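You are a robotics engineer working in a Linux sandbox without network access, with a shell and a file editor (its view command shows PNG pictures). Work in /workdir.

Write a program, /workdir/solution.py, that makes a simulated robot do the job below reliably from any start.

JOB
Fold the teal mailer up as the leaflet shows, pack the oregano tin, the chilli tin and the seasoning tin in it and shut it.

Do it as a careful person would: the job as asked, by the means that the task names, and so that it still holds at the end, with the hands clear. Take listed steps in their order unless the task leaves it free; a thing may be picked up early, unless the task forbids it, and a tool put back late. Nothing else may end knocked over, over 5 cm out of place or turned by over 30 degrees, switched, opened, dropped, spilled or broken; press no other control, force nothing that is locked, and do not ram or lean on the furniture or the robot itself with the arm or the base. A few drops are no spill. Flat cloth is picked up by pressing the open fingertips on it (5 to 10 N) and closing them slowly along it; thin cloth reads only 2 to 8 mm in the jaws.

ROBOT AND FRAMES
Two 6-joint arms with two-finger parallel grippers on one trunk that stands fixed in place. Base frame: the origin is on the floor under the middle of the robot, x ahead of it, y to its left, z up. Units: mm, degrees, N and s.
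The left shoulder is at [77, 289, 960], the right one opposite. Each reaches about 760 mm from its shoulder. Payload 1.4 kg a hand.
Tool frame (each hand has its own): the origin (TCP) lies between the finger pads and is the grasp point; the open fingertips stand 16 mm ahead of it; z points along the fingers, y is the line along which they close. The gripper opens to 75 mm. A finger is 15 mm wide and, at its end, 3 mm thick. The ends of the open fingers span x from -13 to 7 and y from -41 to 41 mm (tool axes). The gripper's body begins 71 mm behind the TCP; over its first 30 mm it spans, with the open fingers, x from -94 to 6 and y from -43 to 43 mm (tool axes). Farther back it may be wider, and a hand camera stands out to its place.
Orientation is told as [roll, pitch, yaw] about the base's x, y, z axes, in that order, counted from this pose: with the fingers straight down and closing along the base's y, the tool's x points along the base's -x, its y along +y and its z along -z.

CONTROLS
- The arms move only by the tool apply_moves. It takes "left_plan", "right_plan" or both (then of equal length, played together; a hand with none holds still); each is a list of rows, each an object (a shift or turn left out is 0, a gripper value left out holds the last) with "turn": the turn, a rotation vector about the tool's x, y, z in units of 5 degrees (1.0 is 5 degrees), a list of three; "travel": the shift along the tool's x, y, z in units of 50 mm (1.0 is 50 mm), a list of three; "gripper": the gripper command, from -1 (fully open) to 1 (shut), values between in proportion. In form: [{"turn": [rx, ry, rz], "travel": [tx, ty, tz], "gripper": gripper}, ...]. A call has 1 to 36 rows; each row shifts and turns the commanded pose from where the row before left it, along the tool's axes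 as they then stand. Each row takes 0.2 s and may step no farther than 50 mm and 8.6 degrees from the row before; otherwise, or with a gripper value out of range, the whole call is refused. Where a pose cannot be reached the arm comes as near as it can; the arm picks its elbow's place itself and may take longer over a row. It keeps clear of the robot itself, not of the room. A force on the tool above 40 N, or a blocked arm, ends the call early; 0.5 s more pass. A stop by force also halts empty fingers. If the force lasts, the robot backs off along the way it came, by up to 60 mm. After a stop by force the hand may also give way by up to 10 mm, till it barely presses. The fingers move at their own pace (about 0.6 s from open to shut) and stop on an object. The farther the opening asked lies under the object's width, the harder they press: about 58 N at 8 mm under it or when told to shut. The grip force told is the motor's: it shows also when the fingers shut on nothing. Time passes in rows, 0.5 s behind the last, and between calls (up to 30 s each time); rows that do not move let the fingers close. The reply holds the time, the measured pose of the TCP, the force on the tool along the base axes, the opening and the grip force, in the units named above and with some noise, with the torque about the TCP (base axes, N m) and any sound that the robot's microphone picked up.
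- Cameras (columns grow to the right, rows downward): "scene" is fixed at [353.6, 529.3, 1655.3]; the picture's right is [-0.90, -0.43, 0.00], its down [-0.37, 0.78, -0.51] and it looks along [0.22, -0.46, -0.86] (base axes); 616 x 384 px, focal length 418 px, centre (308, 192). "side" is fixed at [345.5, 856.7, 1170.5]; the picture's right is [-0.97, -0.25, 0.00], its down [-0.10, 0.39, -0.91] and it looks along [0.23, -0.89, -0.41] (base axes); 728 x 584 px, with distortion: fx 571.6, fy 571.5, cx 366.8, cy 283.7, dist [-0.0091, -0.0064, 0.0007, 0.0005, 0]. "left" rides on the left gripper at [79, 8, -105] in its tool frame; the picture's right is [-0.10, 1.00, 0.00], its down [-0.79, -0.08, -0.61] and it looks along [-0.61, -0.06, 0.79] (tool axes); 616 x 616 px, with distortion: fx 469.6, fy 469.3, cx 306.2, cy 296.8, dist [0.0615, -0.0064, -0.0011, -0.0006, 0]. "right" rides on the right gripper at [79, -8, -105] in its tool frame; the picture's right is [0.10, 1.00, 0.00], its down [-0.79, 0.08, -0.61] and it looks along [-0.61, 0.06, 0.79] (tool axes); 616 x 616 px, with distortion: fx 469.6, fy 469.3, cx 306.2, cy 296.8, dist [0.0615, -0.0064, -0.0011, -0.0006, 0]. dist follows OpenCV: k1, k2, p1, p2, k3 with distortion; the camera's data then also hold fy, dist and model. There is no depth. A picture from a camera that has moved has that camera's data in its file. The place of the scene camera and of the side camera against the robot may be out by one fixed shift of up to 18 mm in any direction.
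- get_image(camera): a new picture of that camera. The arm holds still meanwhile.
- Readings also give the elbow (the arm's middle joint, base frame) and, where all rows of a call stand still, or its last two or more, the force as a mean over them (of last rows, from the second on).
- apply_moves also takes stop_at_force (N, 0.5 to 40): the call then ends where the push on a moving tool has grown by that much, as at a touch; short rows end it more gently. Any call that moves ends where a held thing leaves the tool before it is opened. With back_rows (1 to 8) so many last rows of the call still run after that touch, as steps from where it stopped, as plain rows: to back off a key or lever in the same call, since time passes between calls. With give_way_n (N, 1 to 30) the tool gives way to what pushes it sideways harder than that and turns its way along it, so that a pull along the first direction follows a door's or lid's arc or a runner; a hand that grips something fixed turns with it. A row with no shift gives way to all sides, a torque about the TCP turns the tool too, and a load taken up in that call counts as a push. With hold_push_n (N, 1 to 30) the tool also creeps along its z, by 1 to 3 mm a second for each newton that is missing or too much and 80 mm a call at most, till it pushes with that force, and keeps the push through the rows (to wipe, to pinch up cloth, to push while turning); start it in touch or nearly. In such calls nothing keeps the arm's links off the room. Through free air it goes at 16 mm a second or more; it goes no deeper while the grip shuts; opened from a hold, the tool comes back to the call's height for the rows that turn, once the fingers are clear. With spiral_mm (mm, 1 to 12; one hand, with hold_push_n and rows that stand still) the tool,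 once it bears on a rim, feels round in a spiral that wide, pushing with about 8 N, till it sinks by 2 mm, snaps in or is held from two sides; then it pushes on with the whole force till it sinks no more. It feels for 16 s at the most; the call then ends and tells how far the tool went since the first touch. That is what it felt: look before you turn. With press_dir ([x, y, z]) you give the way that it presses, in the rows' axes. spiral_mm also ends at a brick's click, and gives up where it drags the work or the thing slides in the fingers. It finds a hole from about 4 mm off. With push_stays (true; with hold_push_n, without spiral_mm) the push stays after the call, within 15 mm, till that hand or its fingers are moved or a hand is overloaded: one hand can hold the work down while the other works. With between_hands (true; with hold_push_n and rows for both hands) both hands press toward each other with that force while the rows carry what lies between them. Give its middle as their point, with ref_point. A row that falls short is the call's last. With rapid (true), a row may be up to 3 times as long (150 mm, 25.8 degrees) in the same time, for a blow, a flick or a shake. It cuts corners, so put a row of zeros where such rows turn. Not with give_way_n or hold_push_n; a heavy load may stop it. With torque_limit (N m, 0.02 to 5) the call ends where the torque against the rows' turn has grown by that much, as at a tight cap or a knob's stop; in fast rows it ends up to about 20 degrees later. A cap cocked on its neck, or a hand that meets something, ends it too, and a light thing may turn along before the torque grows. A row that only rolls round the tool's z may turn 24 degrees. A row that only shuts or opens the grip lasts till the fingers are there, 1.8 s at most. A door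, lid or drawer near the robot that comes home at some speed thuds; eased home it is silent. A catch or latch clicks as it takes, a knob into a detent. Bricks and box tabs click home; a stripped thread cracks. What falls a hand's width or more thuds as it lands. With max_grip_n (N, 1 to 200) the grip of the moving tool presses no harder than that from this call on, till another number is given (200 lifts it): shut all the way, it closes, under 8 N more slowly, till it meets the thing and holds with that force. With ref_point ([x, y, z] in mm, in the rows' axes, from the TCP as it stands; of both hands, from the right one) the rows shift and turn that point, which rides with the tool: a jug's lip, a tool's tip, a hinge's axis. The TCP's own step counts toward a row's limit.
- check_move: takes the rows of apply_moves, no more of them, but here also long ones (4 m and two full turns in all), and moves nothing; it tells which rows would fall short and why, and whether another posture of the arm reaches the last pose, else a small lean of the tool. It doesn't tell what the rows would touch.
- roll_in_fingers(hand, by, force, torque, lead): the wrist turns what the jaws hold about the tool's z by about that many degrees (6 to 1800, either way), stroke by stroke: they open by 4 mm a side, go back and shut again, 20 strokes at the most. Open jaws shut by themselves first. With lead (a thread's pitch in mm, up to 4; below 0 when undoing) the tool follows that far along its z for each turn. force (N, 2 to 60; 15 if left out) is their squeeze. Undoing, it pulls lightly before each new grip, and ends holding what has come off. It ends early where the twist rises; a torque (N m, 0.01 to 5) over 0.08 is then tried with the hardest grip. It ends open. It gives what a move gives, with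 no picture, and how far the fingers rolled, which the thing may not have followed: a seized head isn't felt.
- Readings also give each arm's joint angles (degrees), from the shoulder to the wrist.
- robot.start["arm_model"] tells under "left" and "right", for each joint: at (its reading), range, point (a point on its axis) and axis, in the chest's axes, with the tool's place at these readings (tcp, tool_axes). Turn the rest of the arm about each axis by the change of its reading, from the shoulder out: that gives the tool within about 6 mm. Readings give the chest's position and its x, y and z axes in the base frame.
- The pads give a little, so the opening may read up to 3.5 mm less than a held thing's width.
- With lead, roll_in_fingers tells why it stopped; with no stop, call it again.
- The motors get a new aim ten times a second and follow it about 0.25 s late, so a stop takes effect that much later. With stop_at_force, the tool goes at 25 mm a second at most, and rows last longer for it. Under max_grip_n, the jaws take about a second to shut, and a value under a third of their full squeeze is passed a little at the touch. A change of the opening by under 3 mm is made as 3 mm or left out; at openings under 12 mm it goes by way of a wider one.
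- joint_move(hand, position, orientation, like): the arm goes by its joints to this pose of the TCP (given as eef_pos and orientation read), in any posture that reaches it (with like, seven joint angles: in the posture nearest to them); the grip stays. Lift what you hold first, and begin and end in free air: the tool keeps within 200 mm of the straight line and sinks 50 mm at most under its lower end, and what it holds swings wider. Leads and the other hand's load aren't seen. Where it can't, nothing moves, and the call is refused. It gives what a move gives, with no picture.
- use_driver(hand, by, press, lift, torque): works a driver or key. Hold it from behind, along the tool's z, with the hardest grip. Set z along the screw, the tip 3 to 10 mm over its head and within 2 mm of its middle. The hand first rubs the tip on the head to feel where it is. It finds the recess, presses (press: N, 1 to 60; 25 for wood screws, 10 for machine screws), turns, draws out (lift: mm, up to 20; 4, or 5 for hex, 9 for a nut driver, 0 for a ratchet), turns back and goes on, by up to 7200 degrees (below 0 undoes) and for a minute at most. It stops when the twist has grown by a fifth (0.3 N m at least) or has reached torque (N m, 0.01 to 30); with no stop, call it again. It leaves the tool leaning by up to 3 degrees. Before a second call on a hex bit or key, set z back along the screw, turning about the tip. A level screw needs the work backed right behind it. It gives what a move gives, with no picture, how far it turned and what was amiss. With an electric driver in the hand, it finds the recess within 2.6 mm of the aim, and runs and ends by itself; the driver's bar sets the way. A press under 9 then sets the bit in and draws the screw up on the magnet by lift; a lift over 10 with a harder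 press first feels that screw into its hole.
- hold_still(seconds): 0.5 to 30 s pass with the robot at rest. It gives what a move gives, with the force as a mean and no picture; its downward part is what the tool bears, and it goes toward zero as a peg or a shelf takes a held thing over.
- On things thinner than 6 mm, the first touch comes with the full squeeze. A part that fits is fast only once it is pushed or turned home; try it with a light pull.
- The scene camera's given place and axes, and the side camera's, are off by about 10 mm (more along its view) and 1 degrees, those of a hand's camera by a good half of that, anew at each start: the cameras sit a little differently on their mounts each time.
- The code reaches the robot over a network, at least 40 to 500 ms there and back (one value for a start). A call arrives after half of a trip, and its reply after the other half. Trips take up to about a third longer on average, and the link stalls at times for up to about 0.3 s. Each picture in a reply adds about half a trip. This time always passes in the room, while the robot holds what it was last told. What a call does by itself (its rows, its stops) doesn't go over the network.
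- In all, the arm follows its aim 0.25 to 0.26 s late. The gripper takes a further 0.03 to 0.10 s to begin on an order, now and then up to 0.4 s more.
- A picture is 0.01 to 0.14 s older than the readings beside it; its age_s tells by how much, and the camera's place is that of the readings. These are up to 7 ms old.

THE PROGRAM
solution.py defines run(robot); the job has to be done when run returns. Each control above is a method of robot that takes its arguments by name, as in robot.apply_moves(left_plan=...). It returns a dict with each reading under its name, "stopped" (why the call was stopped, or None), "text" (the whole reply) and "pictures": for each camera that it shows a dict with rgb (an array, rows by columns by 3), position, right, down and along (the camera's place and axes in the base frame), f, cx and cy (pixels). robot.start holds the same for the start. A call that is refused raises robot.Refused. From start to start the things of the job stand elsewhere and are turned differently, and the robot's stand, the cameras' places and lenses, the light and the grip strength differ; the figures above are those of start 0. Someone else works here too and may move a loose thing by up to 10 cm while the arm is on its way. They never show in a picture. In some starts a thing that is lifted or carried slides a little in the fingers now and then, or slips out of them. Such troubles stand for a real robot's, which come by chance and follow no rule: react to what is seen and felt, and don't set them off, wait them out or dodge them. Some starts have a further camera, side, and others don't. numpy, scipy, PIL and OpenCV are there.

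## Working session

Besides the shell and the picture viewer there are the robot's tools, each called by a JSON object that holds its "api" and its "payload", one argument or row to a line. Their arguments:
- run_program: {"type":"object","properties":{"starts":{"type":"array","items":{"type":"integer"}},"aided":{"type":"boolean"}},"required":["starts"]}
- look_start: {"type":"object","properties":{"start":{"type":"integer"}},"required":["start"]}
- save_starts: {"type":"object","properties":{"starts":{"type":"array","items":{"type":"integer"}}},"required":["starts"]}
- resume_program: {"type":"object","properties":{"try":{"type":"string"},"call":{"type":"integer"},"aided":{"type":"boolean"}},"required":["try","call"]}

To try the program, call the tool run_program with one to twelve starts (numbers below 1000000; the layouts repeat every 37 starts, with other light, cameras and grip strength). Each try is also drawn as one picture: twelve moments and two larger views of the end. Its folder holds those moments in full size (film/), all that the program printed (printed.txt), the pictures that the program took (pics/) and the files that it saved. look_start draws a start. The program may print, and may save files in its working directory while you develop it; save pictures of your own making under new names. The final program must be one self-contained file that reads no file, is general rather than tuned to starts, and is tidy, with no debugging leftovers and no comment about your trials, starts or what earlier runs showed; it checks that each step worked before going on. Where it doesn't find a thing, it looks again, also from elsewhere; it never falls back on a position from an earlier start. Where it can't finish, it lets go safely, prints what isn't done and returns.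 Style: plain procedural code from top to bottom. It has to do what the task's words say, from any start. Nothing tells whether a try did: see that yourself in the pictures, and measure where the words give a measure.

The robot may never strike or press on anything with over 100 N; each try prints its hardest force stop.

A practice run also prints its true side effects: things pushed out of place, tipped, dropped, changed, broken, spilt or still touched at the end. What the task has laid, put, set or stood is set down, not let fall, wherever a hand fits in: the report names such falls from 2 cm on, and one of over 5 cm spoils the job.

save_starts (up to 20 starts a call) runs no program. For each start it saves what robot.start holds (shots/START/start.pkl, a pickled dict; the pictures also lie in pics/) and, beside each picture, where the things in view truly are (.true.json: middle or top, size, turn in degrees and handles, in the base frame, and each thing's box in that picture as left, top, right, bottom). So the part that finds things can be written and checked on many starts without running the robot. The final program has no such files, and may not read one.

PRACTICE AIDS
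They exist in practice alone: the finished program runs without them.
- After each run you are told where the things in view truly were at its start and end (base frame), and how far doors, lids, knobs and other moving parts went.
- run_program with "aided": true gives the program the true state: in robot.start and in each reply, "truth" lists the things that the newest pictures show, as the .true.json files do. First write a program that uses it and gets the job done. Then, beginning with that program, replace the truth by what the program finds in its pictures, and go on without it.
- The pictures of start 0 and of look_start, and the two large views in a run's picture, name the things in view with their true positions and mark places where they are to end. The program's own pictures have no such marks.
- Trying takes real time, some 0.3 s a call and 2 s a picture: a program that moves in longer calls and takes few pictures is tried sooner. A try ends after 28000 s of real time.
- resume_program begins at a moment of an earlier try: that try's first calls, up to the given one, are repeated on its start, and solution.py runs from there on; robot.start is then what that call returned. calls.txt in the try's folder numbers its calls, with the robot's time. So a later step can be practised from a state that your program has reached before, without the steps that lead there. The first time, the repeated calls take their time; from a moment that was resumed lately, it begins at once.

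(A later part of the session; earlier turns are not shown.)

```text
truly, at the end (base frame, mm): teal mailer middle [394.0, 107.0, 741.0], turned -74.0 degrees; oregano tin middle [395.0, 156.0, 752.0], turned -133.0 degrees; teal mailer inside top [398.0, 108.0, 743.0], turned -74.0 degrees; chilli tin middle [418.0, 66.0, 752.0], turned -145.0 degrees; seasoning tin middle [373.0, 103.0, 752.0], turned -117.0 degrees; teal mailer left wall top middle [367.0, 198.0, 805.0], turned to 82.0 degrees (shut 90.0, open 0.0); teal mailer left outer wall middle [366.0, 201.0, 773.0], turned to 89.6 degrees (shut 90.0, open 0.0); narrow packing tray middle [423.0, -163.0, 745.0], turned -126.0 degrees; teal mailer left back ear middle [398.0, 207.0, 771.0], turned to 89.5 degrees (shut 90.0, open 0.0); teal mailer left inner wall middle [368.0, 195.0, 774.0], turned to 97.3 degrees (shut 90.0, open 0.0); teal mailer left front ear middle [335.0, 189.0, 772.0], turned to 89.5 degrees (shut 90.0, open 0.0); teal mailer left lid wing middle [370.0, 190.0, 779.0], turned to 90.7 degrees (shut 90.0, open 0.0); teal mailer lid middle [394.0, 107.0, 802.0], turned to 91.4 degrees (shut 90.0, open 0.0); teal mailer back wall middle [450.0, 123.0, 773.0], turned to 90.9 degrees (shut 90.0, open 0.0); teal mailer tuck flap middle [340.0, 91.0, 772.0], turned to 88.2 degrees (shut 90.0, open 0.0); letter p block middle [532.0, 783.0, 753.0], turned -98.0 degrees
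truly, parts that move: teal mailer front wall turns from 90 (shut) to 0 (open) degrees: 0 at the start, 0 to 145.9 on the way, 89.4 at the end; teal mailer right front ear turns from 90 (shut) to 0 (open) degrees: -0 at the start, -26.5 to 156.7 on the way, 89.5 at the end; teal mailer left front ear turns from 90 (shut) to 0 (open) degrees: -0 at the start, -26.5 to 152.9 on the way, 89.5 at the end; teal mailer left outer wall turns from 90 (shut) to 0 (open) degrees: -0 at the start, -0 to 90.4 on the way, 89.6 at the end; teal mailer right outer wall turns from 90 (shut) to 0 (open) degrees: -0 at the start, -0 to 90.5 on the way, 89.6 at the end; teal mailer right inner wall turns from 90 (shut) to 0 (open) degrees: 0 at the start, 0 to 110.7 on the way, 96.1 at the end; teal mailer back wall turns from 90 (shut) to 0 (open) degrees: -0 at the start, -0 to 144.4 on the way, 90.9 at the end; teal mailer left wall top turns from 90 (shut) to 0 (open) degrees: 0 at the start, 0 to 99.3 on the way, 82 at the end
The mailer is folded, packed and shut.

start 184: the program ran to its end; ended at 1617 s after 687 calls; force stops 0; side effects: none; picture: runs/078_start184/film.png
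truly, at the start (base frame, mm): teal mailer middle [449.0, 128.0, 741.0], turned -55.0 degrees; oregano tin middle [586.0, -144.0, 753.0], turned 150.0 degrees; teal mailer inside top [452.0, 130.0, 743.0], turned -55.0 degrees; chilli tin middle [539.0, -206.0, 753.0], turned 133.0 degrees; seasoning tin middle [492.0, -268.0, 753.0], turned 147.0 degrees; teal mailer left front ear middle [307.0, 177.0, 741.0], turned to -0.0 degrees (shut 90.0, open 0.0); teal mailer front wall middle [375.0, 76.0, 741.0], turned to 0.0 degrees (shut 90.0, open 0.0); teal mailer left outer wall middle [375.0, 235.0, 741.0], turned to -0.0 degrees (shut 90.0, open 0.0); teal mailer left wall top middle [355.0, 263.0, 741.0], turned to 0.0 degrees (shut 90.0, open 0.0); teal mailer right front ear middle [445.0, -23.0, 741.0], turned to -0.0 degrees (shut 90.0, open 0.0); teal mailer left inner wall middle [336.0, 292.0, 741.0], turned to 0.0 degrees (shut 90.0, open 0.0); teal mailer right outer wall middle [523.0, 21.0, 741.0], turned to -0.0 degrees (shut 90.0, open 0.0); teal mailer left back ear middle [454.0, 278.0, 741.0], turned to 0.0 degrees (shut 90.0, open 0.0); teal mailer back wall middle [524.0, 179.0, 741.0], turned to -0.0 degrees (shut 90.0, open 0.0); teal mailer right wall top middle [543.0, -8.0, 741.0], turned to 0.0 degrees (shut 90.0, open 0.0); teal mailer right inner wall middle [562.0, -36.0, 741.0], turned to 0.0 degrees (shut 90.0, open 0.0)
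truly, at the end (base frame, mm): teal mailer middle [394.0, 72.0, 741.0], turned -76.0 degrees; oregano tin middle [398.0, 120.0, 752.0], turned 146.0 degrees; teal mailer inside top [398.0, 73.0, 743.0], turned -76.0 degrees; chilli tin middle [420.0, 34.0, 752.0], turned 136.0 degrees; seasoning tin middle [378.0, 67.0, 752.0], turned 157.0 degrees; teal mailer left wall top middle [370.0, 164.0, 805.0], turned to 80.8 degrees (shut 90.0, open 0.0); narrow packing tray middle [538.0, -204.0, 745.0], turned 143.0 degrees; teal mailer left outer wall middle [370.0, 167.0, 773.0], turned to 89.6 degrees (shut 90.0, open 0.0); teal mailer left back ear middle [402.0, 172.0, 771.0], turned to 89.5 degrees (shut 90.0, open 0.0); teal mailer left inner wall middle [371.0, 160.0, 775.0], turned to 98.4 degrees (shut 90.0, open 0.0); teal mailer left front ear middle [338.0, 156.0, 772.0], turned to 89.5 degrees (shut 90.0, open 0.0); teal mailer left lid wing middle [373.0, 156.0, 779.0], turned to 89.7 degrees (shut 90.0, open 0.0); teal mailer right front ear middle [386.0, -28.0, 772.0], turned to 89.5 degrees (shut 90.0, open 0.0); teal mailer right wall top middle [418.0, -20.0, 804.0], turned to 90.7 degrees (shut 90.0, open 0.0); teal mailer right outer wall middle [419.0, -24.0, 773.0], turned to 89.6 degrees (shut 90.0, open 0.0); teal mailer right inner wall middle [417.0, -17.0, 773.0], turned to 88.6 degrees (shut 90.0, open 0.0)
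truly, parts that move: teal mailer left front ear turns from 90 (shut) to 0 (open) degrees: -0 at the start, -27.9 to 154.7 on the way, 89.5 at the end; teal mailer front wall turns from 90 (shut) to 0 (open) degrees: 0 at the start, 0 to 146.9 on the way, 89.2 at the end; teal mailer left outer wall turns from 90 (shut) to 0 (open) degrees: -0 at the start, -0 to 90.4 on the way, 89.6 at the end; teal mailer left wall top turns from 90 (shut) to 0 (open) degrees: 0 at the start, 0 to 98.8 on the way, 80.8 at the end; teal mailer right front ear turns from 90 (shut) to 0 (open) degrees: -0 at the start, -27.9 to 151.6 on the way, 89.5 at the end; teal mailer left inner wall turns from 90 (shut) to 0 (open) degrees: 0 at the start, 0 to 108.3 on the way, 98.4 at the end; teal mailer right outer wall turns from 90 (shut) to 0 (open) degrees: -0 at the start, -0 to 90.4 on the way, 89.6 at the end; teal mailer left back ear turns from 90 (shut) to 0 (open) degrees: 0 at the start, -27.9 to 150.6 on the way, 89.5 at the end
The mailer is folded, packed and shut.

start 185: the program ran to its end; ended at 1489 s after 629 calls; force stops 0; side effects: none; picture: runs/078_start185/film.png
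truly, at the start (base frame, mm): teal mailer middle [430.0, 158.0, 741.0], turned -112.0 degrees; oregano tin middle [667.0, -155.0, 753.0], turned 114.0 degrees; teal mailer inside top [433.0, 157.0, 743.0], turned -112.0 degrees; chilli tin middle [592.0, -178.0, 753.0], turned 97.0 degrees; seasoning tin middle [518.0, -201.0, 753.0], turned 111.0 degrees; teal mailer front wall middle [346.0, 191.0, 741.0], turned to 0.0 degrees (shut 90.0, open 0.0); teal mailer right front ear middle [302.0, 78.0, 741.0], turned to -0.0 degrees (shut 90.0, open 0.0); teal mailer right outer wall middle [382.0, 37.0, 741.0], turned to -0.0 degrees (shut 90.0, open 0.0); teal mailer right wall top middle [369.0, 5.0, 741.0], turned to 0.0 degrees (shut 90.0, open 0.0); teal mailer right inner wall middle [356.0, -27.0, 741.0], turned to 0.0 degrees (shut 90.0, open 0.0); teal mailer left front ear middle [391.0, 304.0, 741.0], turned to -0.0 degrees (shut 90.0, open 0.0); teal mailer right back ear middle [468.0, 13.0, 741.0], turned to 0.0 degrees (shut 90.0, open 0.0); teal mailer back wall middle [514.0, 125.0, 741.0], turned to -0.0 degrees (shut 90.0, open 0.0); teal mailer left outer wall middle [477.0, 279.0, 741.0], turned to -0.0 degrees (shut 90.0, open 0.0); teal mailer left wall top middle [490.0, 311.0, 741.0], turned to 0.0 degrees (shut 90.0, open 0.0); teal mailer left back ear middle [557.0, 238.0, 741.0], turned to 0.0 degrees (shut 90.0, open 0.0)
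truly, at the end (base frame, mm): teal mailer middle [399.0, 64.0, 741.0], turned -76.0 degrees; oregano tin middle [404.0, 112.0, 752.0], turned 115.0 degrees; teal mailer inside top [402.0, 65.0, 743.0], turned -76.0 degrees; chilli tin middle [425.0, 24.0, 752.0], turned 103.0 degrees; seasoning tin middle [382.0, 58.0, 752.0], turned 114.0 degrees; teal mailer left wall top middle [375.0, 157.0, 805.0], turned to 82.5 degrees (shut 90.0, open 0.0); teal mailer left outer wall middle [374.0, 160.0, 773.0], turned to 89.6 degrees (shut 90.0, open 0.0); teal mailer left back ear middle [406.0, 165.0, 771.0], turned to 89.5 degrees (shut 90.0, open 0.0); teal mailer left inner wall middle [376.0, 153.0, 774.0], turned to 96.8 degrees (shut 90.0, open 0.0); teal mailer left front ear middle [343.0, 149.0, 772.0], turned to 89.5 degrees (shut 90.0, open 0.0); teal mailer left lid wing middle [378.0, 149.0, 779.0], turned to 89.1 degrees (shut 90.0, open 0.0); teal mailer right front ear middle [390.0, -36.0, 772.0], turned to 89.5 degrees (shut 90.0, open 0.0); teal mailer right wall top middle [422.0, -28.0, 805.0], turned to 86.3 degrees (shut 90.0, open 0.0); narrow packing tray middle [592.0, -177.0, 745.0], turned 108.0 degrees; teal mailer right outer wall middle [423.0, -31.0, 773.0], turned to 89.6 degrees (shut 90.0, open 0.0); teal mailer right inner wall middle [421.0, -24.0, 774.0], turned to 93.1 degrees (shut 90.0, open 0.0)
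truly, parts that move: teal mailer front wall turns from 90 (shut) to 0 (open) degrees: 0 at the start, 0 to 146.9 on the way, 89.2 at the end; teal mailer right front ear turns from 90 (shut) to 0 (open) degrees: -0 at the start, -27.9 to 149.9 on the way, 89.5 at the end; teal mailer right outer wall turns from 90 (shut) to 0 (open) degrees: -0 at the start, -0 to 90.4 on the way, 89.6 at the end; teal mailer right wall top turns from 90 (shut) to 0 (open) degrees: 0 at the start, 0 to 98.9 on the way, 86.3 at the end; teal mailer right inner wall turns from 90 (shut) to 0 (open) degrees: 0 at the start, 0 to 111.2 on the way, 93.1 at the end; teal mailer left front ear turns from 90 (shut) to 0 (open) degrees: -0 at the start, -27.9 to 156.3 on the way, 89.5 at the end; teal mailer right back ear turns from 90 (shut) to 0 (open) degrees: 0 at the start, -25.8 to 143.5 on the way, 89.5 at the end; teal mailer back wall turns from 90 (shut) to 0 (open) degrees: -0 at the start, -0 to 145.6 on the way, 91.1 at the end
The mailer is folded, packed and shut.

start 186: the program ran to its end; ended at 1548 s after 659 calls; force stops 0; side effects: none; picture: runs/078_start186/film.png
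truly, at the start (base frame, mm): teal mailer middle [365.0, 45.0, 741.0], turned -31.0 degrees; oregano tin middle [398.0, -200.0, 753.0], turned 156.0 degrees; teal mailer inside top [367.0, 48.0, 743.0], turned -31.0 degrees; chilli tin middle [358.0, -267.0, 753.0], turned 139.0 degrees; seasoning tin middle [318.0, -334.0, 753.0], turned 153.0 degrees; teal mailer front wall middle [318.0, -32.0, 741.0], turned to 0.0 degrees (shut 90.0, open 0.0); teal mailer left front ear middle [215.0, 31.0, 741.0], turned to -0.0 degrees (shut 90.0, open 0.0); teal mailer left outer wall middle [253.0, 112.0, 741.0], turned to -0.0 degrees (shut 90.0, open 0.0); teal mailer left wall top middle [224.0, 130.0, 741.0], turned to -0.0 degrees (shut 90.0, open 0.0); teal mailer left inner wall middle [194.0, 148.0, 741.0], turned to -0.0 degrees (shut 90.0, open 0.0); teal mailer right front ear middle [422.0, -94.0, 741.0], turned to -0.0 degrees (shut 90.0, open 0.0); teal mailer back wall middle [412.0, 123.0, 741.0], turned to -0.0 degrees (shut 90.0, open 0.0); teal mailer left back ear middle [307.0, 184.0, 741.0], turned to 0.0 degrees (shut 90.0, open 0.0); narrow packing tray middle [358.0, -267.0, 745.0], turned 149.0 degrees; teal mailer right outer wall middle [476.0, -22.0, 741.0], turned to -0.0 degrees (shut 90.0, open 0.0); teal mailer right wall top middle [506.0, -40.0, 741.0], turned to 0.0 degrees (shut 90.0, open 0.0)
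truly, at the end (base frame, mm): teal mailer middle [371.0, 61.0, 741.0], turned -68.0 degrees; oregano tin middle [368.0, 108.0, 752.0], turned 160.0 degrees; teal mailer inside top [375.0, 62.0, 743.0], turned -68.0 degrees; chilli tin middle [402.0, 24.0, 752.0], turned 157.0 degrees; seasoning tin middle [354.0, 51.0, 752.0], turned -142.0 degrees; narrow packing tray middle [358.0, -267.0, 745.0], turned 149.0 degrees; teal mailer left wall top middle [335.0, 149.0, 805.0], turned to 87.1 degrees (shut 90.0, open 0.0); teal mailer left back ear middle [365.0, 161.0, 771.0], turned to 89.5 degrees (shut 90.0, open 0.0); teal mailer left outer wall middle [334.0, 152.0, 773.0], turned to 89.6 degrees (shut 90.0, open 0.0); teal mailer left inner wall middle [336.0, 145.0, 774.0], turned to 92.3 degrees (shut 90.0, open 0.0); teal mailer left lid wing middle [338.0, 142.0, 779.0], turned to 89.2 degrees (shut 90.0, open 0.0); teal mailer left front ear middle [304.0, 136.0, 772.0], turned to 89.5 degrees (shut 90.0, open 0.0); teal mailer right front ear middle [377.0, -40.0, 772.0], turned to 89.5 degrees (shut 90.0, open 0.0); teal mailer right wall top middle [407.0, -27.0, 805.0], turned to 82.4 degrees (shut 90.0, open 0.0); teal mailer right outer wall middle [409.0, -30.0, 773.0], turned to 89.6 degrees (shut 90.0, open 0.0); teal mailer right inner wall middle [406.0, -24.0, 774.0], turned to 96.9 degrees (shut 90.0, open 0.0)
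truly, parts that move: teal mailer front wall turns from 90 (shut) to 0 (open) degrees: 0 at the start, 0 to 145.5 on the way, 89.2 at the end; teal mailer left front ear turns from 90 (shut) to 0 (open) degrees: -0 at the start, -25.5 to 161.1 on the way, 89.5 at the end; teal mailer left outer wall turns from 90 (shut) to 0 (open) degrees: -0 at the start, -0 to 90.4 on the way, 89.6 at the end; teal mailer left wall top turns from 90 (shut) to 0 (open) degrees: -0 at the start, -0 to 98 on the way, 87.1 at the end; teal mailer left inner wall turns from 90 (shut) to 0 (open) degrees: -0 at the start, -0 to 109.6 on the way, 92.3 at the end; teal mailer right front ear turns from 90 (shut) to 0 (open) degrees: -0 at the start, -25.5 to 151.1 on the way, 89.5 at the end; teal mailer back wall turns from 90 (shut) to 0 (open) degrees: -0 at the start, -0 to 146.9 on the way, 91.2 at the end; teal mailer left back ear turns from 90 (shut) to 0 (open) degrees: 0 at the start, -27.9 to 153.8 on the way, 89.5 at the end
The mailer is folded, packed and shut.

start 187: the program ran to its end; ended at 1826 s after 694 calls; force stops 0; side effects: none; picture: runs/078_start187/film.png
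truly, at the start (base frame, mm): teal mailer middle [377.0, 174.0, 741.0], turned -46.0 degrees; oregano tin middle [476.0, -320.0, 753.0], turned -40.0 degrees; teal mailer inside top [380.0, 177.0, 743.0], turned -46.0 degrees; chilli tin middle [533.0, -267.0, 753.0], turned -57.0 degrees; seasoning tin middle [590.0, -213.0, 753.0], turned -43.0 degrees; teal mailer front wall middle [313.0, 111.0, 741.0], turned to 0.0 degrees (shut 90.0, open 0.0); teal mailer right front ear middle [398.0, 25.0, 741.0], turned to -0.0 degrees (shut 90.0, open 0.0); teal mailer right outer wall middle [468.0, 81.0, 741.0], turned to -0.0 degrees (shut 90.0, open 0.0); teal mailer left front ear middle [229.0, 199.0, 741.0], turned to -0.0 degrees (shut 90.0, open 0.0); teal mailer right wall top middle [492.0, 56.0, 741.0], turned to 0.0 degrees (shut 90.0, open 0.0); teal mailer right inner wall middle [516.0, 32.0, 741.0], turned to 0.0 degrees (shut 90.0, open 0.0); teal mailer left outer wall middle [286.0, 267.0, 741.0], turned to -0.0 degrees (shut 90.0, open 0.0); teal mailer back wall middle [442.0, 238.0, 741.0], turned to -0.0 degrees (shut 90.0, open 0.0); teal mailer right back ear middle [526.0, 150.0, 741.0], turned to 0.0 degrees (shut 90.0, open 0.0); teal mailer left wall top middle [262.0, 292.0, 741.0], turned to 0.0 degrees (shut 90.0, open 0.0); teal mailer left back ear middle [356.0, 323.0, 741.0], turned to 0.0 degrees (shut 90.0, open 0.0)
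truly, at the end (base frame, mm): teal mailer middle [397.0, 121.0, 741.0], turned -67.0 degrees; oregano tin middle [394.0, 171.0, 752.0], turned -9.0 degrees; teal mailer inside top [400.0, 122.0, 743.0], turned -67.0 degrees; chilli tin middle [430.0, 87.0, 752.0], turned -39.0 degrees; seasoning tin middle [382.0, 112.0, 752.0], turned -30.0 degrees; teal mailer left wall top middle [359.0, 208.0, 805.0], turned to 81.5 degrees (shut 90.0, open 0.0); teal mailer left back ear middle [388.0, 221.0, 771.0], turned to 89.5 degrees (shut 90.0, open 0.0); teal mailer left outer wall middle [358.0, 211.0, 773.0], turned to 89.6 degrees (shut 90.0, open 0.0); teal mailer left inner wall middle [360.0, 205.0, 775.0], turned to 97.7 degrees (shut 90.0, open 0.0); narrow packing tray middle [533.0, -267.0, 745.0], turned -47.0 degrees; teal mailer left lid wing middle [363.0, 201.0, 779.0], turned to 91.0 degrees (shut 90.0, open 0.0); teal mailer left front ear middle [329.0, 195.0, 772.0], turned to 89.5 degrees (shut 90.0, open 0.0); teal mailer lid middle [397.0, 121.0, 802.0], turned to 91.3 degrees (shut 90.0, open 0.0); teal mailer back wall middle [450.0, 144.0, 773.0], turned to 91.0 degrees (shut 90.0, open 0.0); second letter tray middle [575.0, 715.0, 745.0], turned -90.0 degrees; teal mailer tuck flap middle [345.0, 98.0, 772.0], turned to 88.3 degrees (shut 90.0, open 0.0)
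truly, parts that move: teal mailer front wall turns from 90 (shut) to 0 (open) degrees: 0 at the start, 0 to 143.1 on the way, 89.4 at the end; teal mailer right front ear turns from 90 (shut) to 0 (open) degrees: -0 at the start, -18.9 to 167.4 on the way, 89.7 at the end; teal mailer right outer wall turns from 90 (shut) to 0 (open) degrees: -0 at the start, -0 to 90.6 on the way, 89.6 at the end; teal mailer left front ear turns from 90 (shut) to 0 (open) degrees: -0 at the start, -18.9 to 163.6 on the way, 89.5 at the end; teal mailer right wall top turns from 90 (shut) to 0 (open) degrees: 0 at the start, 0 to 99 on the way, 83.7 at the end; teal mailer right inner wall turns from 90 (shut) to 0 (open) degrees: 0 at the start, 0 to 110.3 on the way, 95.6 at the end; teal mailer left outer wall turns from 90 (shut) to 0 (open) degrees: -0 at the start, -0 to 90.4 on the way, 89.6 at the end; teal mailer back wall turns from 90 (shut) to 0 (open) degrees: -0 at the start, -0 to 146.1 on the way, 91 at the end
The mailer is folded, packed and shut.
```

View /workdir/runs/078_start178/film.png

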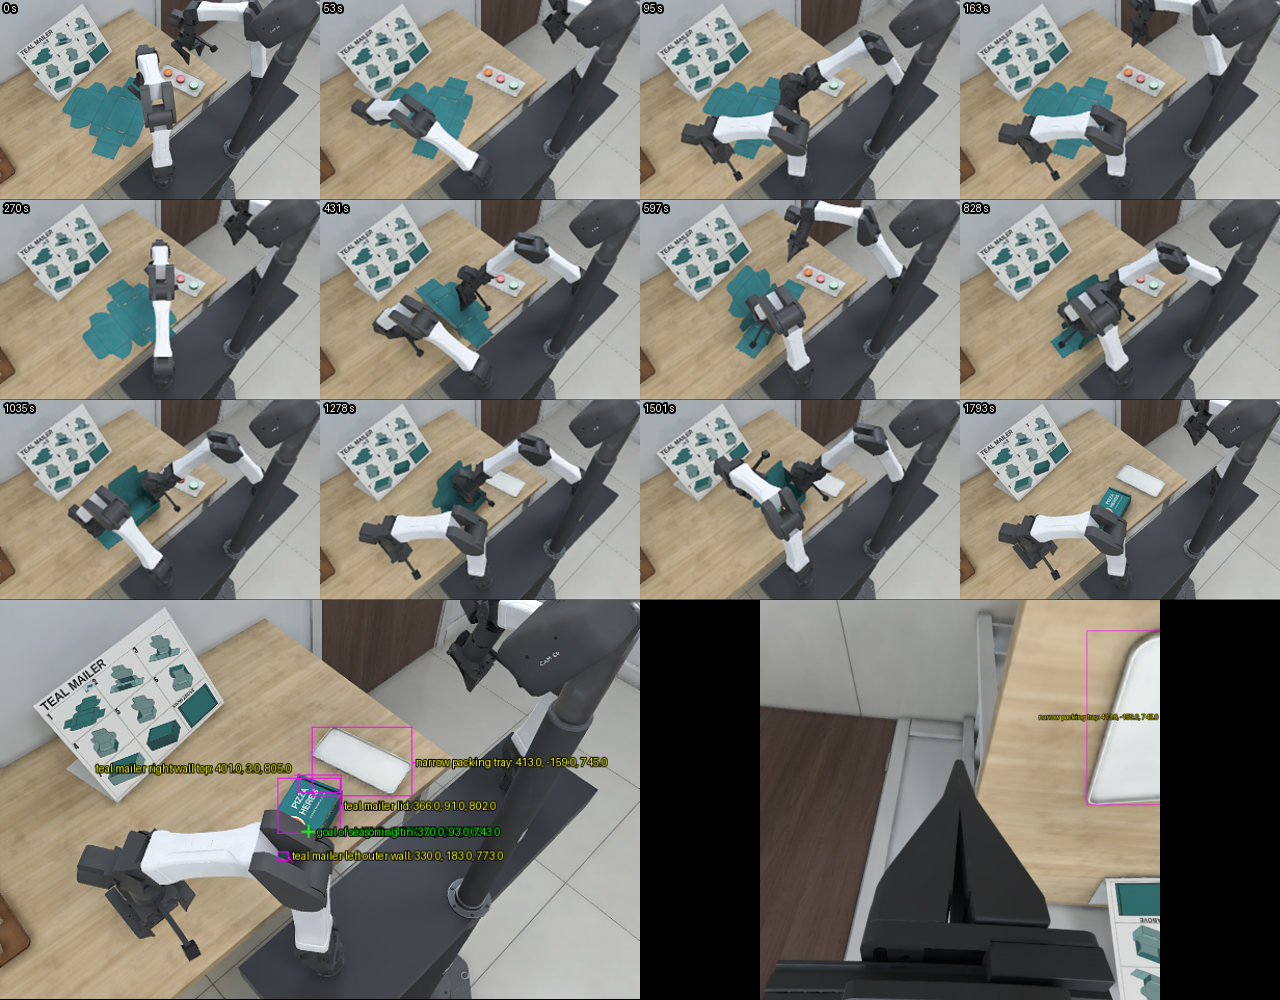

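```bash
cd /workdir && ls runs/078_start178 runs/078_start178/film && for s in 178 179 180 181 182 183 184 185 186 187; do echo "== $s"; cat runs/078_start$s/printed.txt; done; cp solution.py an/solution_078.py
```

```text
runs/078_start178:
calls.txt
film
film.png
pics
printed.txt
solution.py

runs/078_start178/film:
00_0s.png
01_53s.png
02_95s.png
03_163s.png
04_270s.png
05_431s.png
06_597s.png
07_828s.png
08_1035s.png
09_1278s.png
10_1501s.png
11_1793s.png
== 178
Setback in rolling the left side wall over its ears: the mailer does not look as it should.
The mailer is folded, packed and shut.
== 179
The mailer is folded, packed and shut.
== 180
The mailer is folded, packed and shut.
== 181
The mailer is folded, packed and shut.
== 182
The mailer is folded, packed and shut.
== 183
The mailer is folded, packed and shut.
== 184
The mailer is folded, packed and shut.
== 185
The mailer is folded, packed and shut.
== 186
The mailer is folded, packed and shut.
== 187
The mailer is folded, packed and shut.
```

```bash
cd /workdir && for s in 178 179 181 184; do ls runs/078_start$s/pics | grep png | tail -6 | tr '\n' ' '; echo; done; tail -12 runs/078_start179/calls.txt | cut -c1-220; for s in 178 179 180 181 182 183 184 185 186 187; do echo "== $s"; grep -i -E "stopp|left the|leav|thud|slip|block" runs/078_start$s/calls.txt | grep -v -i "touch" | cut -c1-200 | head -8; done
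```

```text
700_left.png 705_left.png 707_left.png 721_right.png 748_right.png 750_right.png 
647_left.png 652_left.png 654_left.png 669_right.png 695_right.png 697_right.png 
733_left.png 738_left.png 740_left.png 754_right.png 781_right.png 783_right.png 
697_left.png 702_left.png 704_left.png 718_right.png 745_right.png 747_right.png 
627 1637.1 s apply_moves
628 1638.4 s apply_moves
629 1639.7 s apply_moves
630 1641.0 s apply_moves
631 1653.9 s hold_still
632 1656.7 s apply_moves
633 1661.7 s apply_moves
634 1665.4 s apply_moves
635 1665.8 s get_image
636 1671.5 s apply_moves
637 1671.9 s get_image
638 1680.9 s apply_moves
== 178
== 179
== 180
== 181
== 182
== 183
== 184
== 185
== 186
== 187
```

```bash
cd /workdir && cat tools/jumps.py | head -60; sed -n '/^STEPS/,$p' solution.py
```

```text
import sys,glob,re,pickle,numpy as np
for d in sorted(sum((glob.glob('/workdir/runs/%s_*'%p) for p in sys.argv[1:]),[])):
    stage=''; out=[]
    try: L=open(d+'/log.txt').read().split('\n')
    except OSError: continue
    last={}
    for l in L:
        if l.startswith('====='): stage=l[6:]
        m=re.match(r'#(\d+) look (\d+)/(\d+) m\d+ \[([^\]]*)\]',l)
        if m and stage not in('layout',):
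            v=np.array(m[4].split(),float)
            if np.hypot(*v[:2])>13 or abs(v[2])>6: out.append('%s#%s %s/%s %s'%(stage,m[1],m[2],m[3],v.round().astype(int)))
        m=re.match(r'#(\d+) tin (\w+) tin \[([^\]]*)\] ([\d.]+)',l)
        if m and float(m[4])>.24:
            v=np.array(m[3].split(),float)
            if m[2] in last and v[1]<-20 and np.linalg.norm(v-last[m[2]])>12: out.append('%s#%s moved %s'%(m[2],m[1],(v-last[m[2]]).round()))
            last[m[2]]=v
        if l.startswith('FAILED'): out.append(l[:70])
        if stage=='pack' and 'left the tool' in l: out.append('SLIP '+l[:5])
        if stage!='pack' and 'left the tool' in l and not re.search(r'w(2\d|1\d|3\d)\.\d g\d ',l): out.append('LEFT '+stage+l[:5])
    print(d[14:],' | '.join(out))
STEPS = (('finding the blank and the tins', get_bearings),
         ('laying the blank out', lay_out),
         ('raising the back wall', raise_back_wall),
         ('raising the front wall', raise_front_wall),
         ('rolling the right side wall over its ears', build_right_side),
         ('rolling the left side wall over its ears', build_left_side),
         ('packing the tins', pack),
         ('folding in the right wing of the lid', square_right_wing),
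         ('folding in the left wing of the lid', square_left_wing),
         ('bending the tuck flap', bend_tuck),
         ('shutting the lid', shut_lid))


def run(robot):
    begin(robot)
    done, setbacks, lost = 0, 0, False
    while done < len(STEPS) and setbacks < 4:
        try:
            if lost:
                find_mailer()
            STEPS[done][1]()
            done, lost = done + 1, False
        except (GiveUp, robot.Refused, ValueError, cv2.error) as trouble:
            print('Setback in %s: %s.' % (STEPS[done][0], trouble))
            setbacks, lost = setbacks + 1, done > 0
            withdraw()
    if done < len(STEPS):
        print('Not done: %s.' % ', '.join(what for what, _ in STEPS[done:]))
    else:
        print('The mailer is folded, packed and shut.')
```

```bash
cd /workdir && python3 - <<'E'
import glob,cv2,numpy as np
rows=[]
for s in range(178,188):
    ps=sorted(glob.glob('runs/078_start%d/pics/*.png'%s))[-2:]
    ims=[cv2.resize(cv2.imread(p),(380,380),interpolation=cv2.INTER_AREA) for p in ps]
    im=np.vstack(ims); cv2.putText(im,str(s),(5,22),0,.8,(0,255,255),2); rows.append(im)
cv2.imwrite('view/end078.png',np.vstack([np.hstack(rows[:5]),np.hstack(rows[5:])]))
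E
```

```text
(no output)
```

View /workdir/view/end078.png

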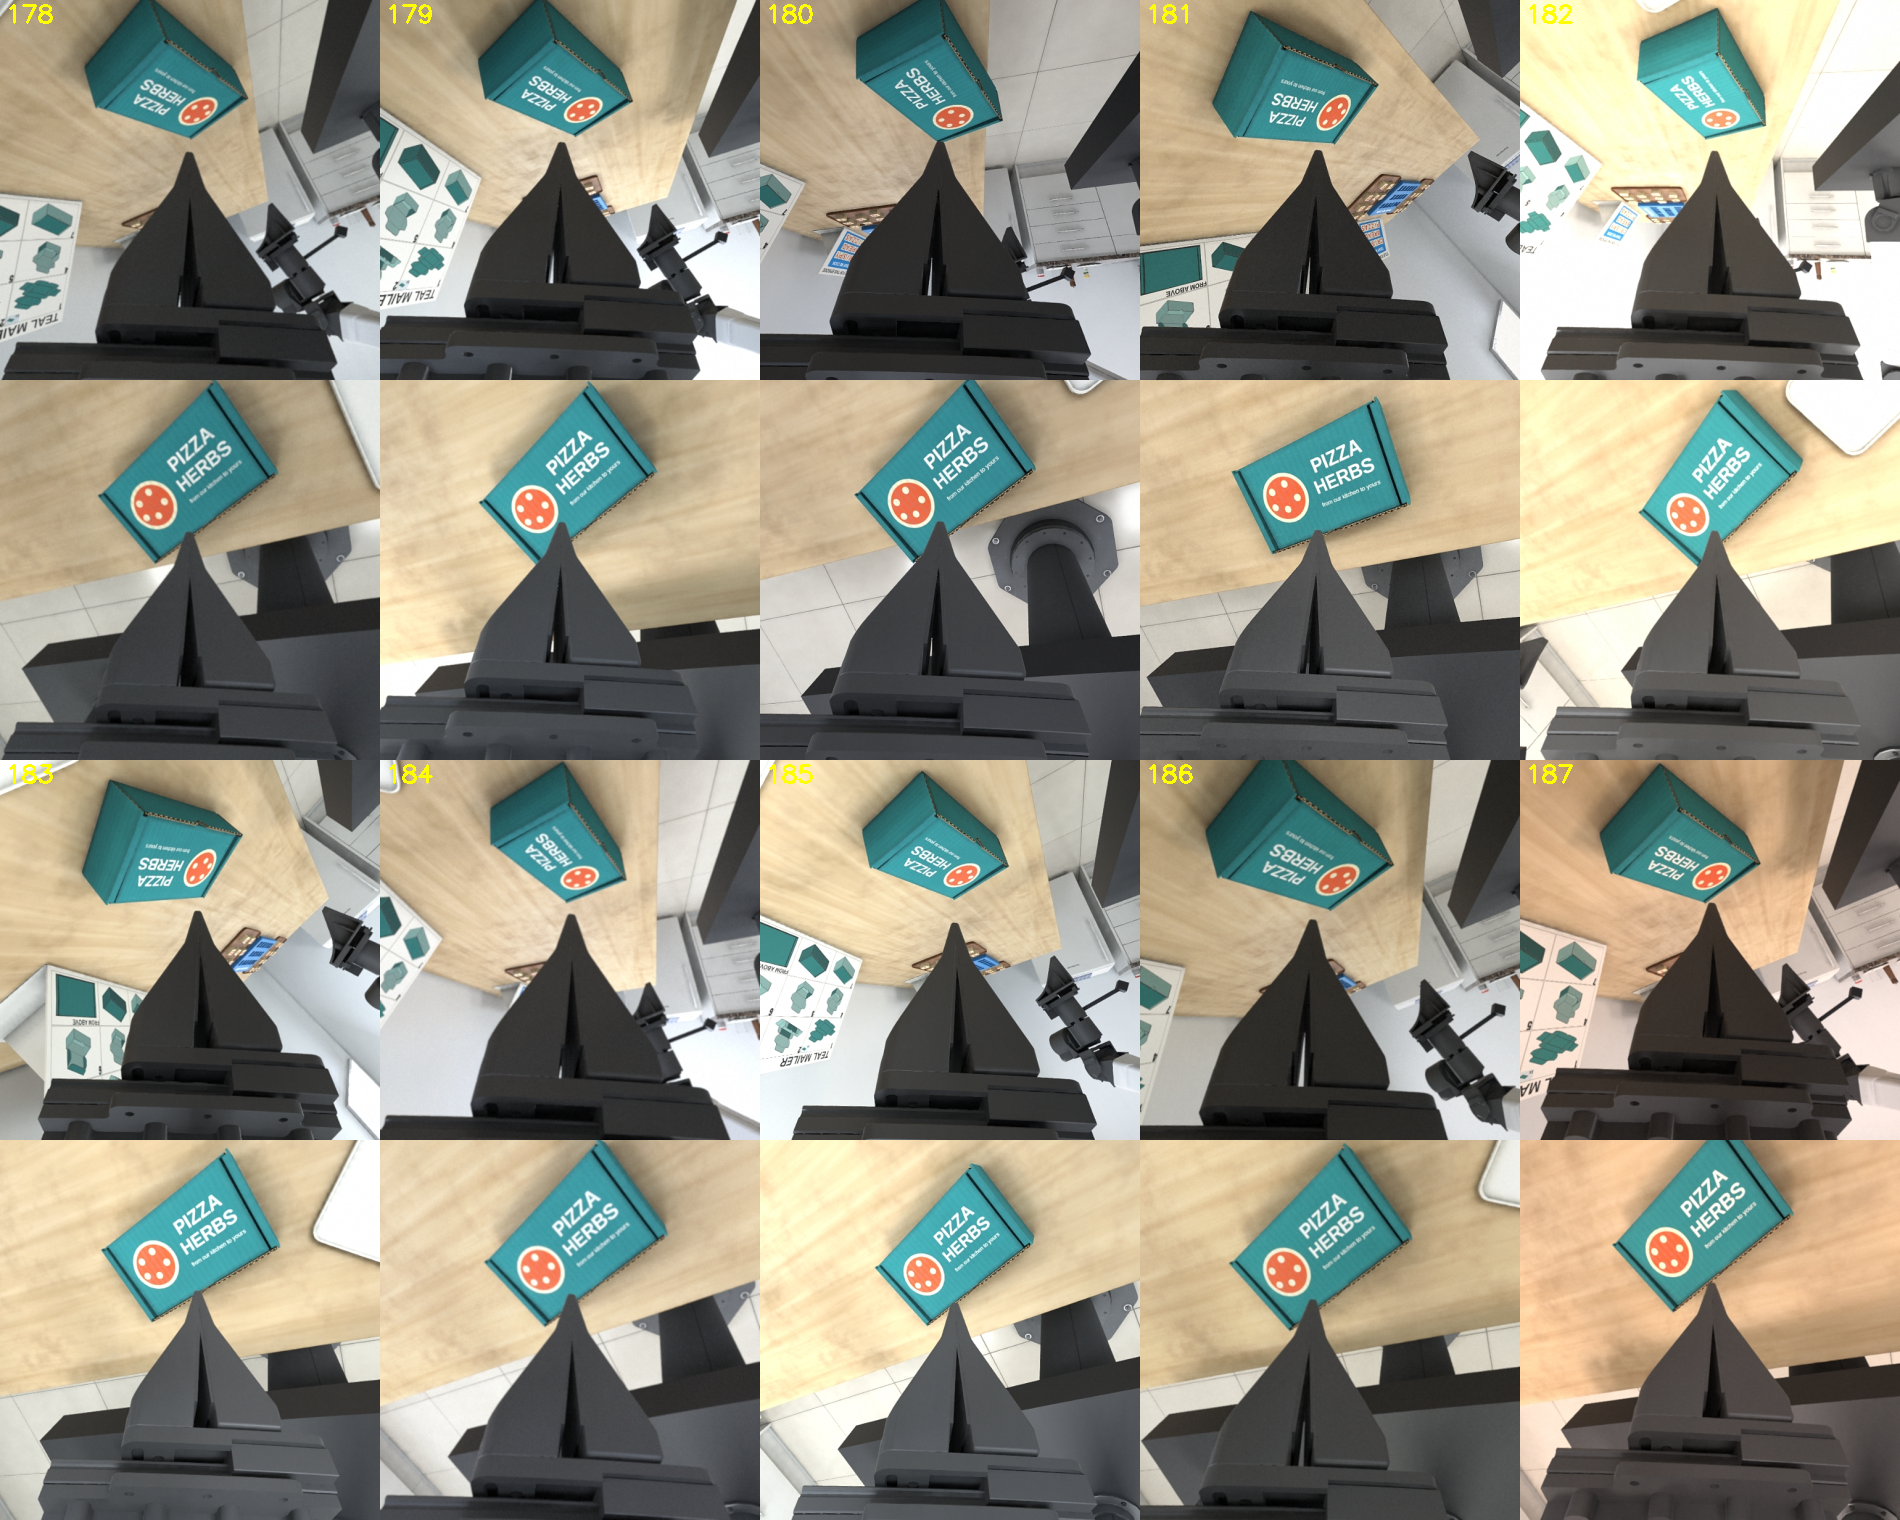

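```bash
cd /workdir && grep -n "does not look as it should" solution.py; sed -n '/^def build_left_side/,/^def /p' solution.py; sed -n '/^def look_side/,/^def /p' solution.py; sed -n '/^def find_mailer/,/^def /p' solution.py; grep get_image runs/078_start178/calls.txt | awk '{printf "%s:%s ", $1,$2}'; echo; ls runs/078_start178/pics | grep png | tr '\n' ' '
```

```text
867:    raise GiveUp('the mailer does not look as it should')
def build_left_side():
    take_hold('right', 'side', ('left', 'upright'))
    build_side('left')


def square_right_wing():
def look_side(hand, free, guesses=({},)):
    """Looks down on the hand's own end of the mailer."""
    inspect(hand, A(-70 * SIDE[hand], 10, 40), A(.3 * SIDE[hand], .25, -.9), {'back': 3., 'lid': 4., **free}, guesses, (3., 1.2))


# The hand's rake, slew and slant at -10, 40, 90 and 150 degrees of an ear, when it is upright and when it lies low.
EAR_POSTURES = {'front': ([(0, 18, 20)] * 4, [(0, -38, 46), (0, -35, 46), (0, -15, 46), (0, 3, 46)]),
                'back': ([(12, 18, 28), (6, 14, 28), (14, 10, 24), (22, 0, 12)], [(0, 5, 46), (0, 0, 46), (3, -28, 46), (22, -35, 28)])}


def ear_path(hand, wall, angles, low, rest=-48):
def find_mailer():
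    """Finds the mailer and all its creases anew."""
    inspect('left', A(0, 20, 50), Rz(-S['place'][2]) @ A(.3, -.1, -1), dict.fromkeys(list(PANELS)[1:], 6.), slack=ASTRAY, distance=400.)


STEPS = (('finding the blank and the tins', get_bearings),
         ('laying the blank out', lay_out),
         ('raising the back wall', raise_back_wall),
         ('raising the front wall', raise_front_wall),
         ('rolling the right side wall over its ears', build_right_side),
         ('rolling the left side wall over its ears', build_left_side),
         ('packing the tins', pack),
         ('folding in the right wing of the lid', square_right_wing),
         ('folding in the left wing of the lid', square_left_wing),
         ('bending the tuck flap', bend_tuck),
         ('shutting the lid', shut_lid))


def run(robot):
1:0.2 2:0.6 3:1.1 6:8.1 8:13.1 10:16.9 12:21.1 14:25.2 16:31.0 18:34.9 20:39.2 22:44.9 24:48.6 26:53.3 28:61.3 30:69.5 33:82.6 35:86.1 37:89.7 39:92.7 41:95.7 43:102.0 45:104.9 47:108.3 49:112.6 51:118.7 53:122.3 55:126.7 58:137.2 60:140.0 62:144.5 64:147.6 67:157.1 69:160.4 71:163.6 74:173.3 78:188.5 82:204.1 86:217.1 90:229.8 94:244.4 98:260.6 102:274.2 106:292.4 110:307.7 114:323.2 119:339.4 123:352.9 127:367.4 132:384.7 134:387.9 155:436.3 157:442.3 163:460.6 189:520.0 191:523.6 193:530.6 200:555.2 202:559.6 219:594.1 221:597.7 227:622.5 229:627.0 246:661.6 248:665.6 254:690.8 256:694.5 268:723.3 270:727.0 276:752.2 278:756.5 283:772.5 285:776.4 290:795.0 292:798.3 326:876.2 328:879.9 349:928.9 351:933.2 353:938.8 355:943.1 357:947.7 364:970.8 366:974.1 369:988.5 376:1013.8 378:1016.3 395:1053.2 397:1057.0 403:1079.6 405:1084.4 417:1109.3 419:1114.0 453:1189.4 455:1194.6 460:1208.5 462:1213.2 464:1220.3 466:1222.0 473:1237.0 481:1252.3 483:1257.4 485:1259.1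 493:1272.2 501:1286.4 503:1290.6 505:1292.2 513:1307.2 521:1322.2 525:1332.6 527:1337.7 529:1344.4 532:1353.9 534:1358.4 540:1382.6 542:1386.7 550:1419.5 552:1423.0 572:1467.7 574:1472.2 580:1495.6 582:1501.0 589:1533.9 591:1538.1 597:1562.0 599:1566.7 619:1607.5 621:1612.4 628:1644.0 630:1647.9 636:1674.4 638:1679.0 643:1691.5 645:1694.8 659:1721.5 685:1778.4 687:1784.8 
000_left.png 000_right.png 000_scene.png 000_side.png 001_scene.png 002_left.png 003_right.png 007_left.png 010_left.png 012_left.png 015_left.png 017_left.png 020_left.png 022_left.png 025_left.png 028_left.png 030_left.png 033_left.png 036_left.png 039_left.png 044_right.png 046_right.png 049_right.png 051_right.png 054_right.png 057_right.png 059_right.png 062_right.png 064_right.png 067_right.png 069_right.png 072_right.png 076_left.png 078_left.png 081_left.png 083_left.png 087_right.png 089_right.png 092_right.png 096_left.png 101_left.png 106_left.png 111_left.png 116_left.png 121_left.png 126_left.png 131_left.png 136_left.png 141_left.png 146_left.png 151_left.png 156_left.png 161_left.png 166_left.png 169_left.png 192_left.png 194_left.png 201_right.png 229_left.png 231_left.png 233_left.png 241_right.png 243_right.png 261_right.png 264_right.png 270_right.png 272_right.png 290_right.png 293_right.png 299_right.png 301_right.png 314_right.png 316_right.png 323_right.png 325_right.png 330_right.png 332_right.png 338_right.png 340_right.png 376_right.png 378_right.png 400_left.png 402_left.png 404_left.png 406_left.png 408_left.png 415_left.png 417_left.png 421_right.png 428_left.png 430_left.png 448_left.png 450_left.png 456_left.png 458_left.png 471_left.png 473_left.png 508_left.png 510_left.png 515_right.png 518_right.png 520_right.png 522_right.png 529_right.png 537_right.png 539_right.png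 541_right.png 549_right.png 558_right.png 560_right.png 562_right.png 570_right.png 578_right.png 582_left.png 584_left.png 586_left.png 590_right.png 592_right.png 598_right.png 600_right.png 608_right.png 611_right.png 631_right.png 633_right.png 639_left.png 642_left.png 649_left.png 651_left.png 657_left.png 659_left.png 680_left.png 682_left.png 689_left.png 691_left.png 698_left.png 700_left.png 705_left.png 707_left.png 721_right.png 748_right.png 750_right.png 
```

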